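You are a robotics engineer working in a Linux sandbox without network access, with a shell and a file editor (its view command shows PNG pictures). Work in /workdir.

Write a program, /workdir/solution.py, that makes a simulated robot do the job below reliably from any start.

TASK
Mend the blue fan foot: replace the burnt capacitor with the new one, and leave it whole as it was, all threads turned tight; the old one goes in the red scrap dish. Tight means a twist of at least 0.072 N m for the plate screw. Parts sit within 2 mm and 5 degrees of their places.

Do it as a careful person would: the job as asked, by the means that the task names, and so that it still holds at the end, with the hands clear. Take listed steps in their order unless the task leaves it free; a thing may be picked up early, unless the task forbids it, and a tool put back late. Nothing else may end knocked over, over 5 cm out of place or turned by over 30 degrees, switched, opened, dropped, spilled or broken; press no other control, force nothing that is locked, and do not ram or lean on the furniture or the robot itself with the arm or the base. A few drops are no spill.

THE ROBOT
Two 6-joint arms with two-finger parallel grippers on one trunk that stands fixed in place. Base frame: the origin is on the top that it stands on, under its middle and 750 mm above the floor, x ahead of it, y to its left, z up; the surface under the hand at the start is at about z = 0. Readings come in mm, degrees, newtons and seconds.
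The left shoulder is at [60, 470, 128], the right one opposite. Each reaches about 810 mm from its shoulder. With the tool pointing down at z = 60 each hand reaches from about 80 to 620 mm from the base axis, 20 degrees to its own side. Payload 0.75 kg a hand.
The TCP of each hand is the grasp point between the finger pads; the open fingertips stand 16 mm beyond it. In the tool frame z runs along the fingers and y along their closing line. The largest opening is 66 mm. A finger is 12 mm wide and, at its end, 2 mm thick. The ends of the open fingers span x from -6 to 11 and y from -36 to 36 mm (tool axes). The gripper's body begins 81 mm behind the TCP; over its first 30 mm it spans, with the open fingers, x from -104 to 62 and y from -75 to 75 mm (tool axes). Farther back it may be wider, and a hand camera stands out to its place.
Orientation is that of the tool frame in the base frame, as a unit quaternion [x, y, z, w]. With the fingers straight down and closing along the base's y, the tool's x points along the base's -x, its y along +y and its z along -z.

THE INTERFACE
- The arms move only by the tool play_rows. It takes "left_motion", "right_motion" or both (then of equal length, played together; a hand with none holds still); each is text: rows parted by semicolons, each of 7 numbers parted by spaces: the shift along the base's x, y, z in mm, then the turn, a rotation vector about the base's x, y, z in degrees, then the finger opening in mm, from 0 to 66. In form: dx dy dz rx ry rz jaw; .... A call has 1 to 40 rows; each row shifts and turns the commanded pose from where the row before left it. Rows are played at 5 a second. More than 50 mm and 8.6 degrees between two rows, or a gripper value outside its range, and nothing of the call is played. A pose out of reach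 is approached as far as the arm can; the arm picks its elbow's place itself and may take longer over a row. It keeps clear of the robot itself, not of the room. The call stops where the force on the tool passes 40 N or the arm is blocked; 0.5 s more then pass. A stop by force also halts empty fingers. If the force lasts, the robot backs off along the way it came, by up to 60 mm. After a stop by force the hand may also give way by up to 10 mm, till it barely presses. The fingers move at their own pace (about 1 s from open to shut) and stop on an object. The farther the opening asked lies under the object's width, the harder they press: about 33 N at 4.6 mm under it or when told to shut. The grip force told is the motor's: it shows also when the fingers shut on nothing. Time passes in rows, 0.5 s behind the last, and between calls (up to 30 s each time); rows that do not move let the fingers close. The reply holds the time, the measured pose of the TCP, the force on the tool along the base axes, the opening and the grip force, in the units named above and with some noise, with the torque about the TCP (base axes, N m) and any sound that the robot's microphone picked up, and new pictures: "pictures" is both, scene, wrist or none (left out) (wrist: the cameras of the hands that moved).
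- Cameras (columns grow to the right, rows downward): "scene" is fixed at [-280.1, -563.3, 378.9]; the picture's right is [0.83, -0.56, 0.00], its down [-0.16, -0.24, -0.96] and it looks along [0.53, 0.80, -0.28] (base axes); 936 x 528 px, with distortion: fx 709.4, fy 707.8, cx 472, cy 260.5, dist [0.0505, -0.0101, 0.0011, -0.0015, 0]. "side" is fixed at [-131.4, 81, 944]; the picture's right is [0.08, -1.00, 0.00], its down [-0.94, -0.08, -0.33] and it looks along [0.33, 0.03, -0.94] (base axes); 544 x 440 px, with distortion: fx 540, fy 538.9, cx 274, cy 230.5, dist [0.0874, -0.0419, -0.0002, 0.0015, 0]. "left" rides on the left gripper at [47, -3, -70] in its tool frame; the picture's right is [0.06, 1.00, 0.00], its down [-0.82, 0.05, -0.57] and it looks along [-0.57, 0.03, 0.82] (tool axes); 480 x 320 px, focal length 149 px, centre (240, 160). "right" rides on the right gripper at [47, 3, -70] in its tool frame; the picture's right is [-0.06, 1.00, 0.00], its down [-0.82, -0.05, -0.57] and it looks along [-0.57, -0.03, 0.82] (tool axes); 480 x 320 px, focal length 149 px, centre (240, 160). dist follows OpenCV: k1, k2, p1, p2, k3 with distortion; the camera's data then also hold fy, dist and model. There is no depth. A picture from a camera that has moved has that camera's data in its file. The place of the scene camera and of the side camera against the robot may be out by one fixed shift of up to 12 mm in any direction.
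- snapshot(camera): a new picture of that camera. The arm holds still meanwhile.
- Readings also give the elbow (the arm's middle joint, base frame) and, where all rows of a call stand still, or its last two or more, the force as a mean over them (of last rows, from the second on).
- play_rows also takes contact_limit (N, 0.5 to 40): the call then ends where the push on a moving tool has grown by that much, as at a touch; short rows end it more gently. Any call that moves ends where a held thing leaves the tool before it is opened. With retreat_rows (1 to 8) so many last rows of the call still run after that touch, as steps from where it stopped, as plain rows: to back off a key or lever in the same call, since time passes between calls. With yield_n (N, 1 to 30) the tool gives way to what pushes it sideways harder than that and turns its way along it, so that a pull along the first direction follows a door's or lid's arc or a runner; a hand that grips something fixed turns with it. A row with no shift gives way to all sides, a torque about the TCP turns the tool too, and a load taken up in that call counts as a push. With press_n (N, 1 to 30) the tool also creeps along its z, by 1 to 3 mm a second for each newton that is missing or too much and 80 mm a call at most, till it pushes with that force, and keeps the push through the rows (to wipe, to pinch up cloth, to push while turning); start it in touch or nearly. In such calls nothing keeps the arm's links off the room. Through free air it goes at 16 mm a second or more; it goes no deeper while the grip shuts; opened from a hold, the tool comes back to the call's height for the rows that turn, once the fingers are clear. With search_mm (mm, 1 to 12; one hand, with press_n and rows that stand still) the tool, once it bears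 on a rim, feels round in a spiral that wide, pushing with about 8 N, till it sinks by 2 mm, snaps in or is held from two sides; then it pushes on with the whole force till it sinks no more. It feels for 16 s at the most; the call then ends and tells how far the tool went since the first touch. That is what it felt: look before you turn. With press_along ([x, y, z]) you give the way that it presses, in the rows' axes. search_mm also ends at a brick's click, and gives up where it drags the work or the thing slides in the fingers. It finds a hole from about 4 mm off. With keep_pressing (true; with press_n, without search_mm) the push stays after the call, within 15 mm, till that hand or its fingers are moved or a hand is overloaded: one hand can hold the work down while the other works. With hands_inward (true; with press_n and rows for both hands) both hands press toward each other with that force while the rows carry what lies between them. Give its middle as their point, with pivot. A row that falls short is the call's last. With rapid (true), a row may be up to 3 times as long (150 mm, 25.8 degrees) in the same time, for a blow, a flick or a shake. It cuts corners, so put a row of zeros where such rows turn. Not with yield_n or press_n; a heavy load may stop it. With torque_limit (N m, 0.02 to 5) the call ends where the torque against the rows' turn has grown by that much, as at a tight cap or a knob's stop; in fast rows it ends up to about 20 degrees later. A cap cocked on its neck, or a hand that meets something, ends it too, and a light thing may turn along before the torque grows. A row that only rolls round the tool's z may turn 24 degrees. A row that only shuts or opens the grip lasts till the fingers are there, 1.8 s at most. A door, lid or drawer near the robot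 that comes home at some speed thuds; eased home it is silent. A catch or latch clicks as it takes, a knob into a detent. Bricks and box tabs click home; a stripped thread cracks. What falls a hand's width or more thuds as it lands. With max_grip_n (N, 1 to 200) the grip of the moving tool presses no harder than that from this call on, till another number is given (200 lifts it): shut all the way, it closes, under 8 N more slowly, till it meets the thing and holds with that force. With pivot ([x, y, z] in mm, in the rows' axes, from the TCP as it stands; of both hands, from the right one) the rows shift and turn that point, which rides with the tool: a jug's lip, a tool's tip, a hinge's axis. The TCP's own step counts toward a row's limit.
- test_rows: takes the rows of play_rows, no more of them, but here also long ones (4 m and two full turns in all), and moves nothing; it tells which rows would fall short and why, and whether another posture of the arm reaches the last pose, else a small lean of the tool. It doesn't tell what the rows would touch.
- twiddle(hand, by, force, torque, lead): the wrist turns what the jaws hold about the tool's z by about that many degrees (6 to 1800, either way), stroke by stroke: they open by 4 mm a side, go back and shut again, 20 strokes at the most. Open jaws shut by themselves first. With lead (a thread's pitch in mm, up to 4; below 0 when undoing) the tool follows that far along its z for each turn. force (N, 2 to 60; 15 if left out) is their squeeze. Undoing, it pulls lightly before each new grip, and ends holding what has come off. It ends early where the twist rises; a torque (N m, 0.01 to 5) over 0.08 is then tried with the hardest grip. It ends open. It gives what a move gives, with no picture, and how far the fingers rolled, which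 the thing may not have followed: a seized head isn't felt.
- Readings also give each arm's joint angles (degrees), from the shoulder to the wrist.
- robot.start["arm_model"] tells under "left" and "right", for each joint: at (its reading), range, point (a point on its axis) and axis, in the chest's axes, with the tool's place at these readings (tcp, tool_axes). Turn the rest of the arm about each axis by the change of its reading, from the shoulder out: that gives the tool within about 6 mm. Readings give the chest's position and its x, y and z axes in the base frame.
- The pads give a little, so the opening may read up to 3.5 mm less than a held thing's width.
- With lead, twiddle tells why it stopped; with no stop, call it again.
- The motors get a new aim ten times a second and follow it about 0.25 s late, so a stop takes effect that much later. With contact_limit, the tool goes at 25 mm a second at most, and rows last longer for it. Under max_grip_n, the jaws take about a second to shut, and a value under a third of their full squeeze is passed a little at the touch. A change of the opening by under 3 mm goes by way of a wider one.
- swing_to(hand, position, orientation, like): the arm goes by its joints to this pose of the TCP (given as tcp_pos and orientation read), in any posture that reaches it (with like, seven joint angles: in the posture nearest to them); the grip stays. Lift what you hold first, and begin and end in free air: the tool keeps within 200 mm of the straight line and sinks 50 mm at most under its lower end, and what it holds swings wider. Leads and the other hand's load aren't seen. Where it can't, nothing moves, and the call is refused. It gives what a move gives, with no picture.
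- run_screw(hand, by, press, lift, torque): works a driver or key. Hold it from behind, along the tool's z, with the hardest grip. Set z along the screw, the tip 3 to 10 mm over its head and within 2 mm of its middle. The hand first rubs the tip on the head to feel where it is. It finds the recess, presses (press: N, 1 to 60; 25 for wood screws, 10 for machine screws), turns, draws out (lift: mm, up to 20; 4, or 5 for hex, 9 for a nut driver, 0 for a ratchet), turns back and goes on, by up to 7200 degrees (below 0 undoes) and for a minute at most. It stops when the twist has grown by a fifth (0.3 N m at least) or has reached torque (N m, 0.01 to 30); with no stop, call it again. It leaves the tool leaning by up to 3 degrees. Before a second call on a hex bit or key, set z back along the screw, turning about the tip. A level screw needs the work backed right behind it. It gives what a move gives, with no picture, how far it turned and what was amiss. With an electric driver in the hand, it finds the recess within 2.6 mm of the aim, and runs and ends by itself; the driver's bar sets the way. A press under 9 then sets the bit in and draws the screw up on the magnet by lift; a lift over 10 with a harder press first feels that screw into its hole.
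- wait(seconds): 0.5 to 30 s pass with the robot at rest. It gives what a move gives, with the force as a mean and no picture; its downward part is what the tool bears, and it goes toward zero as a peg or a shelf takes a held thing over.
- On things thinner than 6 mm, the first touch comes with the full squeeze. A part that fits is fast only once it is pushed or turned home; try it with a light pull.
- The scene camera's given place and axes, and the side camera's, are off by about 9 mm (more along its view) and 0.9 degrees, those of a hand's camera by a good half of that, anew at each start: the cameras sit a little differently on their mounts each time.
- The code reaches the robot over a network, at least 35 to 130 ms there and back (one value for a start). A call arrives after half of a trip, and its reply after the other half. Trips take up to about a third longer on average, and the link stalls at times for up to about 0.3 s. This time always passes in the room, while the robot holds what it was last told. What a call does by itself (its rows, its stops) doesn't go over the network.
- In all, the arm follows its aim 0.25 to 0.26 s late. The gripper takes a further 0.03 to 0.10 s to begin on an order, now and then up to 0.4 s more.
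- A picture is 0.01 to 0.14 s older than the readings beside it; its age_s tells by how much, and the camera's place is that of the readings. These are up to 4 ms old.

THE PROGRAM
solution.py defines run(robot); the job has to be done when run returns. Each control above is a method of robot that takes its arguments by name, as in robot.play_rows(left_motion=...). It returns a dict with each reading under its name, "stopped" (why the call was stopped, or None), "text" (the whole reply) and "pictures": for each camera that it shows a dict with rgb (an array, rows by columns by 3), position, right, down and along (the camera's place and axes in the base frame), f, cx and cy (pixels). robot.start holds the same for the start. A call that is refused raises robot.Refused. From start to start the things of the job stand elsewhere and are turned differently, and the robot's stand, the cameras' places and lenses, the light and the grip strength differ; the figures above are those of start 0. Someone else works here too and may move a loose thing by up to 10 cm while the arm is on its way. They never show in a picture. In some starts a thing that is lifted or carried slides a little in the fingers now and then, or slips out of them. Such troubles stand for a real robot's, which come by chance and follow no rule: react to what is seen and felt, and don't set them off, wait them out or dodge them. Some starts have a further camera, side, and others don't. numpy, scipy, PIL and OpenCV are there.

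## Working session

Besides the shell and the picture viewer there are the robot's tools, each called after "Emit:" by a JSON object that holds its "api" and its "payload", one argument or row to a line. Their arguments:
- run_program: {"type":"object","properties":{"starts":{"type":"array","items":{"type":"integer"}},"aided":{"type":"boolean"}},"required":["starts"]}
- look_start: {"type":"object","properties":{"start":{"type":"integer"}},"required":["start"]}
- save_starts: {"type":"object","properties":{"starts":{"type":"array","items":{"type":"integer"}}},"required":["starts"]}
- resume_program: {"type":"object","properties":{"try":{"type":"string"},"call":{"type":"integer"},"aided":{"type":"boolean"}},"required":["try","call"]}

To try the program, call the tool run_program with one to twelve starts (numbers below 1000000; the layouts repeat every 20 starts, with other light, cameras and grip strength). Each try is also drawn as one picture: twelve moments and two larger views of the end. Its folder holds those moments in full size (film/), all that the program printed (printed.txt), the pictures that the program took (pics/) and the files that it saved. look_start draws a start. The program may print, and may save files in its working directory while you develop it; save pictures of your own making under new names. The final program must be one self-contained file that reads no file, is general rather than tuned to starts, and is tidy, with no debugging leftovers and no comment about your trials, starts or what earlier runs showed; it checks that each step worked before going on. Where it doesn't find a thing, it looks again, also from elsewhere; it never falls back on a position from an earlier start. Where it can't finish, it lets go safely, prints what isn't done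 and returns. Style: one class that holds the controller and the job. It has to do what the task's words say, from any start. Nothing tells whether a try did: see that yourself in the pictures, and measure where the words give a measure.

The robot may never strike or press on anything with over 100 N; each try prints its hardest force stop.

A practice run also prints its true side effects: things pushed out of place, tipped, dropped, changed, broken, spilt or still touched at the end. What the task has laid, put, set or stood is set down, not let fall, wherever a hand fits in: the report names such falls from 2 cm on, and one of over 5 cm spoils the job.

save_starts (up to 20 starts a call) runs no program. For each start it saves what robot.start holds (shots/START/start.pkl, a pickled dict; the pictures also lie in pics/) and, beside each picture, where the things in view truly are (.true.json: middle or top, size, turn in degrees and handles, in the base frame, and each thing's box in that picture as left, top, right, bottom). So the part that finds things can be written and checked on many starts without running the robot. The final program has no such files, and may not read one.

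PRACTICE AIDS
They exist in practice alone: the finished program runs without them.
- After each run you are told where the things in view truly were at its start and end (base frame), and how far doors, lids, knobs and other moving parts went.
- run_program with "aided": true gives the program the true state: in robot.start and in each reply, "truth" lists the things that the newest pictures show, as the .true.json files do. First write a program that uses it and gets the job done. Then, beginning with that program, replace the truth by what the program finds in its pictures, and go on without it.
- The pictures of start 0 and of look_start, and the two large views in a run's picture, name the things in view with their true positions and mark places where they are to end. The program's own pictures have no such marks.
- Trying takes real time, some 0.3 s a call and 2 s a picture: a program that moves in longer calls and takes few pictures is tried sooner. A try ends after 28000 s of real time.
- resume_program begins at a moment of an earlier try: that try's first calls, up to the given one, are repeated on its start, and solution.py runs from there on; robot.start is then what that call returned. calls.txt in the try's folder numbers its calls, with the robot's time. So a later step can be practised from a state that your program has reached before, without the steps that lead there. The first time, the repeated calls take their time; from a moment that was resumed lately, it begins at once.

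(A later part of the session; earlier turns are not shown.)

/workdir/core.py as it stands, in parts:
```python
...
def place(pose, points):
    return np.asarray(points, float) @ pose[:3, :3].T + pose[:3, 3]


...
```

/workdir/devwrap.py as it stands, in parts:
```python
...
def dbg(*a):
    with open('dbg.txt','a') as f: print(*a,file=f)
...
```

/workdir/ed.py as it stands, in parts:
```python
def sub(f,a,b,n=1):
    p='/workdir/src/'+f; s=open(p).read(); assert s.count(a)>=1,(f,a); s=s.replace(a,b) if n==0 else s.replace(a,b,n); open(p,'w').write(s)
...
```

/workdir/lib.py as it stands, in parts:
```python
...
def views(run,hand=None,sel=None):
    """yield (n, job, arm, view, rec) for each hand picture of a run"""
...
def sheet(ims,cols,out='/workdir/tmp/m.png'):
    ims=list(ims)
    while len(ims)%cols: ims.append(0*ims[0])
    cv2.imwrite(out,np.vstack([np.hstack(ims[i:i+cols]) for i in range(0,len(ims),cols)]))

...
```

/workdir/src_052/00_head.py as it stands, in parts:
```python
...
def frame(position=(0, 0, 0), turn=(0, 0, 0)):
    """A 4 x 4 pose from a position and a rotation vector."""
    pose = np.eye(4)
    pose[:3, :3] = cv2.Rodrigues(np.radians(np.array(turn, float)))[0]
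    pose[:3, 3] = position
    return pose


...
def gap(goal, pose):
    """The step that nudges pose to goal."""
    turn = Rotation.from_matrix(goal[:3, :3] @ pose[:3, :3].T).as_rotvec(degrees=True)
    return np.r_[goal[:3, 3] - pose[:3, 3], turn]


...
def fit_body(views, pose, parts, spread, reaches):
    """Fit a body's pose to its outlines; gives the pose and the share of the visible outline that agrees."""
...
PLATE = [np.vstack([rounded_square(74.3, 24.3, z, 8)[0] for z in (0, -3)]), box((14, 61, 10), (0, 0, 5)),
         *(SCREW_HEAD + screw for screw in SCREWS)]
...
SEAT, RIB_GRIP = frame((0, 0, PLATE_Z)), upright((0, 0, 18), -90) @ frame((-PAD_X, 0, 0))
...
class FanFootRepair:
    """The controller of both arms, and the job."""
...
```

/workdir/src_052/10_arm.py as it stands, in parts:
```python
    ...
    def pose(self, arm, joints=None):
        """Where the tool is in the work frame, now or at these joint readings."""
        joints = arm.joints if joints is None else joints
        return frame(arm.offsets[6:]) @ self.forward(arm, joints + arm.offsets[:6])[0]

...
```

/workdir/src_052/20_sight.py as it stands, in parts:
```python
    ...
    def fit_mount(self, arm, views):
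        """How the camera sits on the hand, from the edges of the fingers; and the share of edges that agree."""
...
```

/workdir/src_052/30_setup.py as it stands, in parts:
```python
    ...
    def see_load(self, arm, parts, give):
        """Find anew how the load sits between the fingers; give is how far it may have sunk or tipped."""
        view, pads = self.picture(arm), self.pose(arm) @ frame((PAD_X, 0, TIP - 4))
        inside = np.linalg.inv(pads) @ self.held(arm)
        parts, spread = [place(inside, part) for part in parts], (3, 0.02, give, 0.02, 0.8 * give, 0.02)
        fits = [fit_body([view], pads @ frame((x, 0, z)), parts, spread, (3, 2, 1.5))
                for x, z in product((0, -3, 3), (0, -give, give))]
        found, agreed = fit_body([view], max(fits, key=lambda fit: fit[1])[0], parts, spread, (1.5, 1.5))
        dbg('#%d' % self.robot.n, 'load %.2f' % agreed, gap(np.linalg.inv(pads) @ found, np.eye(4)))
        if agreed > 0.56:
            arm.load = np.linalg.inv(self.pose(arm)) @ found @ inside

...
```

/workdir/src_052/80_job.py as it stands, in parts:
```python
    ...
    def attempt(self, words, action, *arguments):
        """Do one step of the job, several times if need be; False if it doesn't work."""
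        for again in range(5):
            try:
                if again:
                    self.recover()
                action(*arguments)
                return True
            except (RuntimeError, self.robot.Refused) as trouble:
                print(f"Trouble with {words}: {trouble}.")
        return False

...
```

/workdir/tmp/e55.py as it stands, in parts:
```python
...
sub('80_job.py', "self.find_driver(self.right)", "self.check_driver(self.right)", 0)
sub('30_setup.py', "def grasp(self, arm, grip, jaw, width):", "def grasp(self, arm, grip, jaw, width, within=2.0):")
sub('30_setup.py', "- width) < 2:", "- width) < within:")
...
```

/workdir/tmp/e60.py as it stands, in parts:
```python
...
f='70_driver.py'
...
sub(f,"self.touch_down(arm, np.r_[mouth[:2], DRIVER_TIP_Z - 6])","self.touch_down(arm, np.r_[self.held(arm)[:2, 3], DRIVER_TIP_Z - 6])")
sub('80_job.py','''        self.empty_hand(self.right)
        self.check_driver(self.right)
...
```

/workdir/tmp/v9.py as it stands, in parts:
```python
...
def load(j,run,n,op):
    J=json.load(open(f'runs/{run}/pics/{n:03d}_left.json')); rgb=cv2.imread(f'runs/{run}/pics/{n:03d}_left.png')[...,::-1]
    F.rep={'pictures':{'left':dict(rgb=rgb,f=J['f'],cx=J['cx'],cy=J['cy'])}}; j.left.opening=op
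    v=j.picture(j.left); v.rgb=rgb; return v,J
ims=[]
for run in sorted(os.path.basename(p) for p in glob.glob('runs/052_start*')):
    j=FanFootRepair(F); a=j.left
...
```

View /workdir/tmp/m.png

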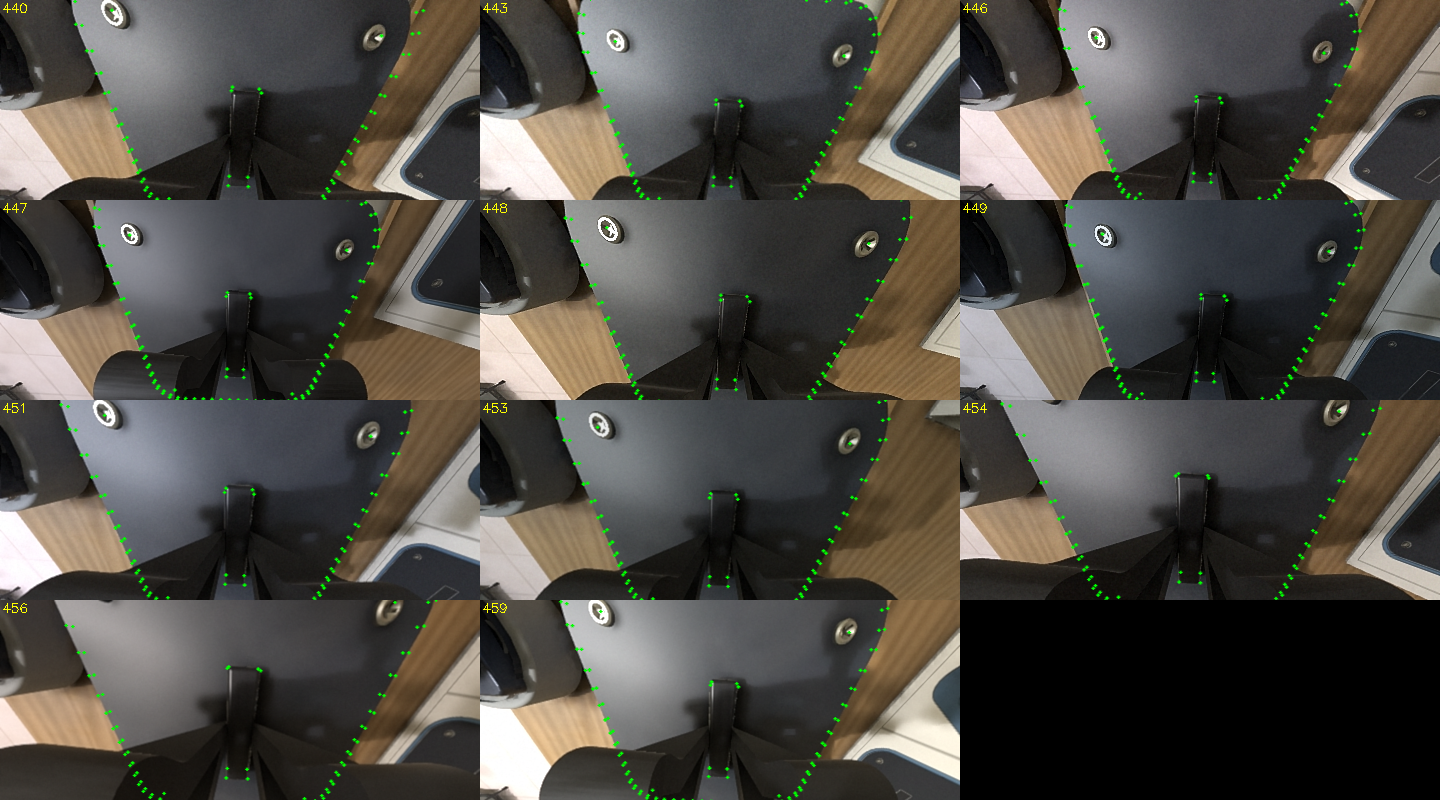

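```bash
cd /workdir && sed -n '1,8p' tmp/v9.py > tmp/v10.py && cat >> tmp/v10.py <<'E'
for run,N in (('052_start440',(230,232,364,400,402)),('052_start454',(436,438)),('052_start451',(365,367)),('052_start456',(362,364))):
    j=FanFootRepair(F); a=j.left
    ns=sorted(int(os.path.basename(p)[:3]) for p in glob.glob(f'runs/{run}/pics/*_left.png'))[1:]
    a.mount,ag=j.fit_mount(a,[load(j,run,ns[0],30)[0],load(j,run,ns[1],65.9)[0]])
    for n in N:
        v,J=load(j,run,n,13.3); P0=j.pose(a)@np.linalg.inv(RIB_GRIP)
        fits=[fit_body([v],P0@frame((0,y,z),(0,r,0)),PLATE,(.3,3,3,3,3,1),(5,3,2,1.5,1.5)) for y in (0,3,-3) for z in (0,-3) for r in (0,3,-3)]
        P,g=max(fits,key=lambda f:f[1]); print(run[-3:],n,'%.2f'%g,gap(np.linalg.inv(P0)@P,np.eye(4)))
E
./py tmp/v10.py; grep -h " load " runs/04[45]_start*/dbg.txt runs/039_start*/dbg.txt | awk '{print $3}' | sort | head -30 | tr '\n' ' '; echo; grep -E " load 0\.([0-4]|5[0-6])" runs/04[45]_start*/dbg.txt runs/039_start*/dbg.txt | cut -c1-110
```

```text
440 230 0.78 [ 0.64 -0.50  2.93  0.63  0.89 -0.48]
440 232 0.81 [ 0.30 -0.67  2.83  0.64  0.64 -0.73]
440 364 0.79 [ 0.06 -1.76  0.58  0.77 -0.05 -0.02]
440 400 0.75 [ 0.02 -1.66 -2.26  0.32  1.35 -0.13]
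440 402 0.75 [ 0.21 -2.04 -2.40  0.56  1.41  0.20]
454 436 0.81 [ 0.31 -0.23  1.03 -0.26  0.19  0.25]
454 438 0.83 [ 0.39 -0.06  1.05 -0.15  0.28  0.34]
451 365 0.81 [ 0.37 -1.73 -0.07 -0.06  0.78 -0.46]
451 367 0.83 [ 0.60 -1.57 -0.03 -0.02  0.96 -0.27]
456 362 0.85 [ 0.70 -1.08  0.23  0.22  0.77 -0.09]
456 364 0.89 [ 0.83 -0.94  0.24  0.38  0.81  0.17]
0.44 0.45 0.48 0.51 0.51 0.52 0.54 0.55 0.56 0.57 0.59 0.59 0.60 0.61 0.61 0.63 0.63 0.64 0.65 0.65 0.65 0.66 0.67 0.67 0.67 0.67 0.67 0.67 0.68 0.68 
runs/044_start394/dbg.txt:#279 load 0.55 [-4.84 -0.00 -0.17  0.00  0.01 -0.00]
runs/044_start403/dbg.txt:#218 load 0.44 [ 0.19 -0.01  1.57  0.02 -1.64 -0.01]
runs/044_start403/dbg.txt:#220 load 0.54 [-1.61 -0.03  1.66  0.05 -1.88 -0.02]
runs/045_start413/dbg.txt:#196 load 0.56 [-1.87  0.03 -0.37 -0.02  0.96  0.01]
runs/045_start415/dbg.txt:#275 load 0.51 [ 2.64 -0.01 -0.23 -0.00 -0.02 -0.00]
runs/045_start417/dbg.txt:#190 load 0.45 [ 0.67  0.01 -1.87 -0.00 -0.27  0.01]
runs/045_start417/dbg.txt:#192 load 0.51 [-1.20  0.02 -0.76 -0.02  0.08 -0.01]
runs/045_start420/dbg.txt:#327 load 0.48 [-1.32  0.01  0.08  0.00  0.97  0.01]
runs/039_start352/dbg.txt:#265 load 0.52 [-3.31  0.01  0.25 -0.00  0.01  0.01]
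```

```bash
cd /workdir && cat > tmp/e61.py <<'E'
from ed import *
sub('30_setup.py','''        parts, spread = [place(inside, part) for part in parts], (3, 0.02, give, 0.02, 0.8 * give, 0.02)
''','''        parts, spread = [place(inside, part) for part in parts], (3, 0.02, give, 0.4 * give, 0.8 * give, 0.1 * give)
''')
sub('80_job.py','for again in range(5):','for again in range(7):')
E
PYTHONPATH=. python3 tmp/e61.py && ./mk.sh >/dev/null && cp solution_052.py solution.py && (./py tmp/v9.py &) ; cat > tmp/v11.py <<'E'
from lib import *
import core
out=[]; core.dbg=lambda *a: out.append(a)
for run in ['044_start403','045_start413','045_start417','045_start420','045_start404','045_start410','045_start421']:
    T={int(l.split()[0][1:]):l.split()[2] for l in open(f'runs/{run}/dbg.txt') if ' load ' in l}
    for n,j,a,v,r in views(run,'left',T):
        if a.opening>14.2 or a.load is None or abs(a.load[2,3]-18)>4.4: continue
        old=gap(RIB_GRIP@a.load,np.eye(4)); a.load=np.linalg.inv(RIB_GRIP); j.robot.n=n; out.clear(); j.see_load(a,PLATE,3)
        print(run[-3:],n,T[n],old[1:4],'->',out[0][1],gap(RIB_GRIP@a.load,np.eye(4)))
E
./py tmp/v11.py; sleep 5; ls runs/052_start446/pics | grep png | sed -n 36,64p | tr '\n' ' '
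```

```text
440 0.93 402 load 0.73 load 0.76 [-0.10 -1.74 -2.34  0.43  1.25 -0.08] [181.7, -1.3, 166.0]
443 0.76 364 load 0.75 load 0.79 [ 0.04 -1.11  1.30  0.37  0.14  0.19] [168.9, -10.5, 159.4]
446 0.89 540 load 0.79 load 0.78 [ 0.05 -0.44  0.37  1.36 -0.09  0.08] [185.4, 2.3, 166.9]
447 0.93 367 load 0.79 load 0.77 [ 0.03 -1.79  1.29  0.46  0.09 -0.22] [185.1, 9.5, 166.9]
448 0.87 370 load 0.74 load 0.78 [ 0.03 -1.90  1.43  0.39  0.01  0.20] [182.8, 2.1, 164.0]
449 0.88 365 load 0.79 load 0.73 [ 0.01 -1.21 -0.02  1.25  0.03  0.35] [179.7, -4.5, 166.3]
451 0.88 367 load 0.74 load 0.76 [-0.03 -2.20 -0.13  0.21  0.23  0.09] [181.6, 0.3, 169.7]
453 0.85 375 load 0.75 load 0.70 [ 0.05 -2.77  1.02  0.84  0.16 -0.13] [178.8, 0.6, 160.1]
454 0.75 438 load 0.82 load 0.84 [ 0.06 -0.07  1.06 -0.16  0.02  0.29] [180.2, 1.2, 165.3]
456 0.64 364 load 0.79 load 0.77 [ 0.02 -0.99  0.18  0.44  0.17  0.07] [179.2, -5.6, 165.4]
459 0.82 365 load 0.81 load 0.78 [ 0.03 -0.25  1.19  1.21 -0.06  0.12] [183.0, 1.5, 164.6]
403 218 0.44 [0.00 0.00 0.00] -> load 0.54 [0.00 0.00 0.00 0.00 0.00 0.00]
403 220 0.54 [0.00 0.00 0.00] -> load 0.52 [0.00 0.00 0.00 0.00 0.00 0.00]
403 345 0.78 [-0.98  0.65 -0.35] -> load 0.84 [-0.05 -0.85  0.69 -0.16  0.55 -0.17]
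403 347 0.74 [-0.81  0.50 -0.15] -> load 0.83 [-0.05 -0.76  0.60  0.01  0.57 -0.03]
413 196 0.56 [0.00 0.00 0.00] -> load 0.59 [ 0.02 -0.64  0.61  0.52 -0.08  0.14]
413 198 0.68 [-1.38  0.37  0.61] -> load 0.68 [ 0.02 -1.34  0.42  0.57 -0.07 -0.17]
413 277 0.72 [-2.80  2.26 -0.06] -> load 0.33 [0.00 0.00 0.00 0.00 0.00 0.00]
413 323 0.63 [0.14 0.04 0.32] -> load 0.64 [ 0.02  0.19  0.03  0.27 -0.10 -0.19]
413 325 0.73 [0.33 0.20 0.53] -> load 0.68 [ 0.02  0.09  0.17  0.52 -0.09  0.08]
417 190 0.45 [0.00 0.00 0.00] -> load 0.68 [ 0.10 -0.40  0.47 -0.65 -0.60 -0.23]
417 192 0.51 [0.00 0.00 0.00] -> load 0.73 [ 0.09 -0.34  0.35 -0.72 -0.58 -0.15]
417 324 0.73 [-0.53  0.18 -0.14] -> load 0.69 [ 0.01 -0.63  0.14 -0.07  0.05 -0.12]
417 326 0.73 [-0.39  0.22 -0.08] -> load 0.76 [-0.00 -1.67  0.00  0.51  0.12 -0.13]
420 191 0.69 [ 0.26 -1.08 -1.87] -> load 0.69 [ 0.07  0.16 -1.07 -1.90 -0.41 -0.12]
420 193 0.73 [ 0.43 -0.71 -1.94] -> load 0.71 [ 0.02  0.41 -0.71 -1.88 -0.09 -0.08]
420 327 0.48 [0.00 0.00 0.00] -> load 0.74 [ 0.10 -1.53 -0.86  0.78 -0.77  0.10]
420 329 0.59 [-1.82 -1.16  1.01] -> load 0.75 [ 0.10 -1.61 -0.80  0.98 -0.67  0.08]
404 188 0.74 [-0.47  0.62  0.23] -> load 0.68 [ 0.01 -0.43  0.67  0.21  0.18 -0.03]
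404 190 0.77 [-0.32  0.51  0.24] -> load 0.76 [ 0.01 -1.70  0.37  0.59 -0.14  0.38]
404 325 0.77 [-0.24  0.39  0.23] -> load 0.77 [ 0.01 -0.21  0.40  0.18  0.07  0.15]
404 327 0.72 [-0.13  0.51  0.42] -> load 0.72 [ 0.01 -0.11  0.46  0.36  0.12  0.12]
410 190 0.82 [-1.09  0.53  0.87] -> load 0.81 [ 0.01 -1.13  0.54  0.93  0.12  0.05]
410 192 0.79 [-1.11  0.49  0.81] -> load 0.76 [-0.01 -0.43  0.60  0.48  0.25 -0.35]
410 330 0.81 [-1.60  0.42  0.49] -> load 0.83 [ 0.02 -1.54  0.43  0.43 -0.08  0.06]
410 332 0.82 [-1.39  0.43  0.64] -> load 0.82 [ 0.02 -1.36  0.47  0.59 -0.05  0.16]
421 191 0.78 [0.32 1.65 0.21] -> load 0.80 [ 0.03  0.32  1.67  0.16  0.02 -0.01]
421 193 0.78 [0.41 1.63 0.19] -> load 0.78 [ 0.01  1.32  1.74 -0.10 -0.01 -0.13]
421 320 0.73 [0.31 0.05 0.39] -> load 0.78 [ 0.03  0.17  0.07  0.40 -0.27  0.29]
421 322 0.69 [ 3.00  0.54 -0.38] -> load 0.83 [ 0.05  0.22  0.12  0.43 -0.22  0.29]
293_left.png 296_left.png 298_left.png 312_left.png 313_left.png 315_left.png 467_left.png 469_left.png 471_left.png 472_left.png 474_left.png 476_left.png 490_left.png 491_left.png 493_left.png 514_left.png 517_left.png 519_left.png 538_left.png 540_left.png 578_left.png 600_left.png 623_right.png 645_right.png 666_right.png 668_right.png 677_right.png 679_right.png 712_right.png 
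```

```bash
cd /workdir && cat > tmp/v12.py <<'E'
from lib import *
import core
out=[]; core.dbg=lambda *a: out.append(a)
real=core.fit_body; V=[(.02,.02),(1.2,.02),(1.2,.3),(.4,.08)]; R={k:[] for k in V}
for run in sorted(os.path.basename(p) for p in glob.glob('runs/045_start*'))[int(sys.argv[1])::2]:
    T={int(l.split()[0][1:]) for l in open(f'runs/{run}/dbg.txt') if ' load ' in l}; T={n for n in T if n+2 in T or n-2 in T}
    for n,j,a,v,r in views(run,'left',T):
        for k in V:
            core.fit_body=lambda vs,p,pa,s,re: real(vs,p,pa,(*s[:3],k[0],s[4],k[1]),re)
            a.load=np.linalg.inv(RIB_GRIP); j.robot.n=n; out.clear(); j.see_load(a,PLATE,3); R[k].append(np.r_[float(out[0][1][5:]),gap(RIB_GRIP@a.load,np.eye(4))])
for k in V:
    A=np.array(R[k]); print(k,'agree min %.2f mean %.2f'%(A[:,0].min(),A[:,0].mean()),'pair dy',np.round(A[::2,2]-A[1::2,2],1))
E
(./py tmp/v12.py 0 > tmp/o0.txt &); ./py tmp/v12.py 1; sleep 3; cat tmp/o0.txt; cat > tmp/v7.py <<'E'
from lib import *
ims=[]
for n in (298,312,313,315,476,490,491,493,514):
    im=cv2.imread(f'runs/052_start446/pics/{n}_left.png')[20:220,100:380]; im=cv2.resize(im,None,fx=1.6,fy=1.6); cv2.putText(im,str(n),(2,14),0,.5,(0,255,255)); ims.append(im)
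sheet(ims,3)
E
./py tmp/v7.py
```

```text
(0.02, 0.02) agree min 0.45 mean 0.69 pair dy [ 0.30  0.50  0.00 -0.20  1.40 -0.10  0.00  1.10 -0.20  1.80 -0.90 -0.20]
(1.2, 0.02) agree min 0.59 mean 0.73 pair dy [ 0.10  0.50  0.00 -0.20  0.70 -0.20 -0.10  1.10 -0.20  0.10 -2.00  1.80]
(1.2, 0.3) agree min 0.59 mean 0.73 pair dy [ 0.90 -0.00 -0.70 -0.20  0.70  0.10 -0.10  1.00 -0.30  0.10 -2.50  1.40]
(0.4, 0.08) agree min 0.63 mean 0.74 pair dy [ 0.90 -0.20  0.10 -0.20  0.70 -0.00 -0.10  1.00 -0.20  0.10 -2.00  1.60]
```

View /workdir/tmp/m.png

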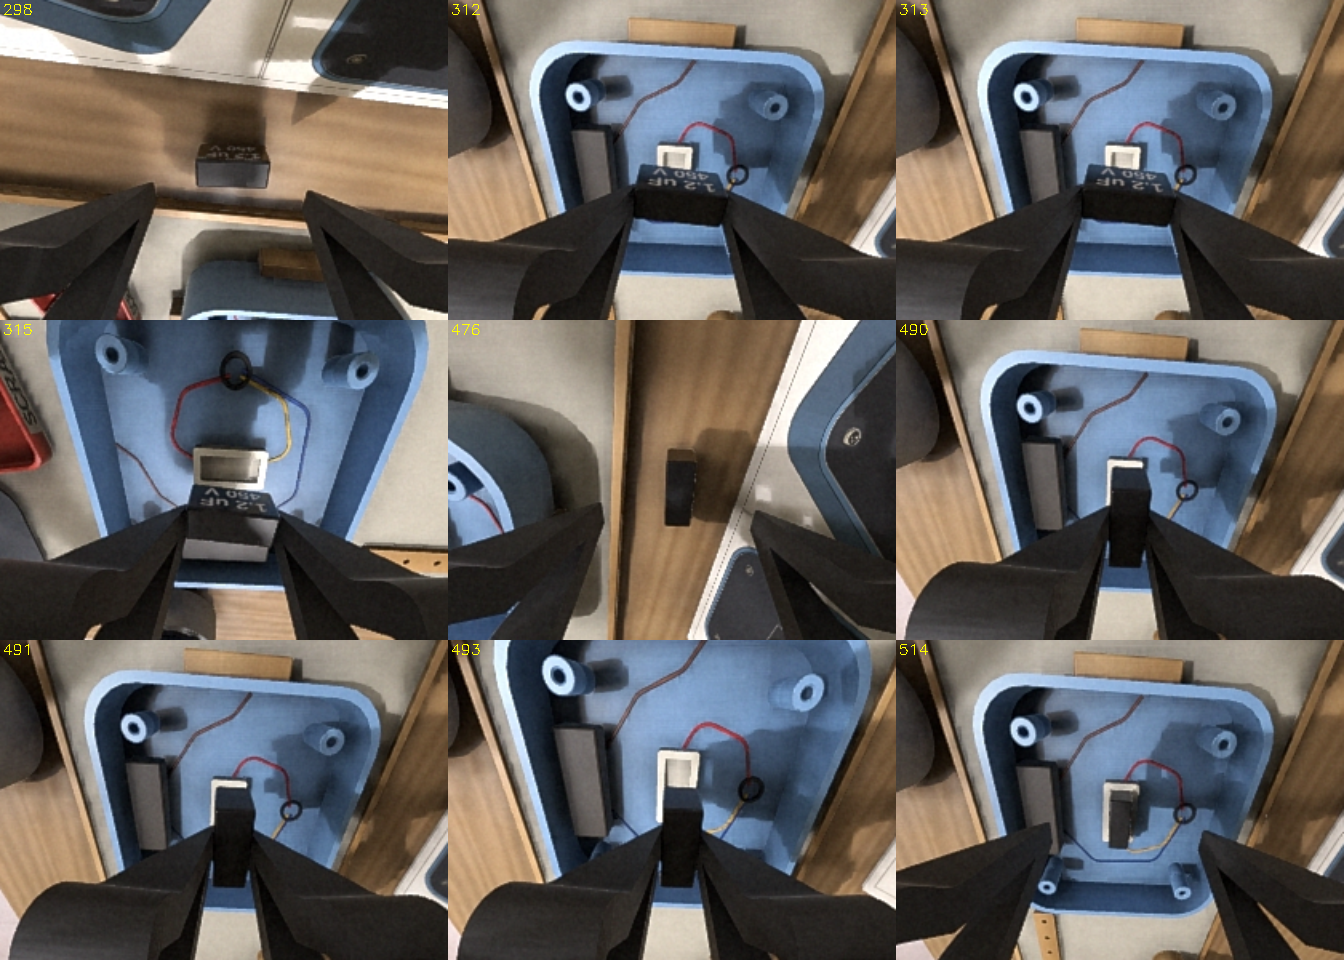

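```bash
cd /workdir && cat tmp/o0.txt; cat > tmp/e62.py <<'E'
from ed import *
sub('30_setup.py','0.4 * give, 0.8 * give, 0.1 * give)','0.3 * give, 0.8 * give, 0.06)')
E
PYTHONPATH=. python3 tmp/e62.py && ./mk.sh && python3 chk.py clean.py; sed 's/runs\/052_start\*/runs\/052_start44[03]/' tmp/v9.py > tmp/v9b.py; ./py tmp/v9b.py; diff solution.py solution_052.py
```

```text
(0.02, 0.02) agree min 0.61 mean 0.74 pair dy [-0.20 -0.10 -0.10 -1.80 -0.10  1.20  0.50 -0.40 -0.70  0.00 -0.10  0.20]
(1.2, 0.02) agree min 0.63 mean 0.74 pair dy [ 1.60 -0.10  2.80 -0.10  0.30 -0.10  0.20 -0.10 -0.70 -0.70 -1.10  0.30]
(1.2, 0.3) agree min 0.68 mean 0.76 pair dy [ 1.30 -0.10  0.20 -1.80 -0.60 -0.10  0.00 -0.10 -0.70 -0.70 -1.00 -0.10]
(0.4, 0.08) agree min 0.68 mean 0.76 pair dy [ 1.20 -0.10 -0.10 -0.40  0.00 -0.00 -0.10 -0.10 -0.80 -0.00 -1.00 -0.00]
no attr set() | once []
long []
440 0.93 402 load 0.73 load 0.77 [-0.11 -1.76 -2.36  0.48  1.25 -0.08] [181.7, -1.3, 166.0]
443 0.76 364 load 0.75 load 0.81 [ 0.02 -1.11  1.31  0.36  0.13  0.17] [168.9, -10.5, 159.4]
849c849
<         parts, spread = [place(inside, part) for part in parts], (3, 0.02, give, 0.3 * give, 0.8 * give, 0.06)
---
>         parts, spread = [place(inside, part) for part in parts], (3, 0.02, give, 0.02, 0.8 * give, 0.02)
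1418c1418
<         for again in range(7):
---
>         for again in range(5):
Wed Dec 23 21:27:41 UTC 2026
```

```bash
cd /workdir && sed -i 's/0.3 \* give, 0.8 \* give, 0.06)/0.15 * give, 0.8 * give, 0.08)/' src/30_setup.py && ./mk.sh && ./py tmp/v9b.py; diff solution.py solution_052.py | head -3; grep -c -E "dbg|open\(|truth" solution.py; grep -n -E "dbg|open\(|truth" solution.py
```

```text
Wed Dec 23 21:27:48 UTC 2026
440 0.93 402 load 0.74 load 0.76 [-0.10 -1.75 -2.36  0.46  1.26 -0.07] [181.7, -1.3, 166.0]
443 0.76 364 load 0.78 load 0.80 [ 0.02 -1.11  1.31  0.35  0.13  0.19] [168.9, -10.5, 159.4]
849c849
<         parts, spread = [place(inside, part) for part in parts], (3, 0.02, give, 0.15 * give, 0.8 * give, 0.08)
---
0
```

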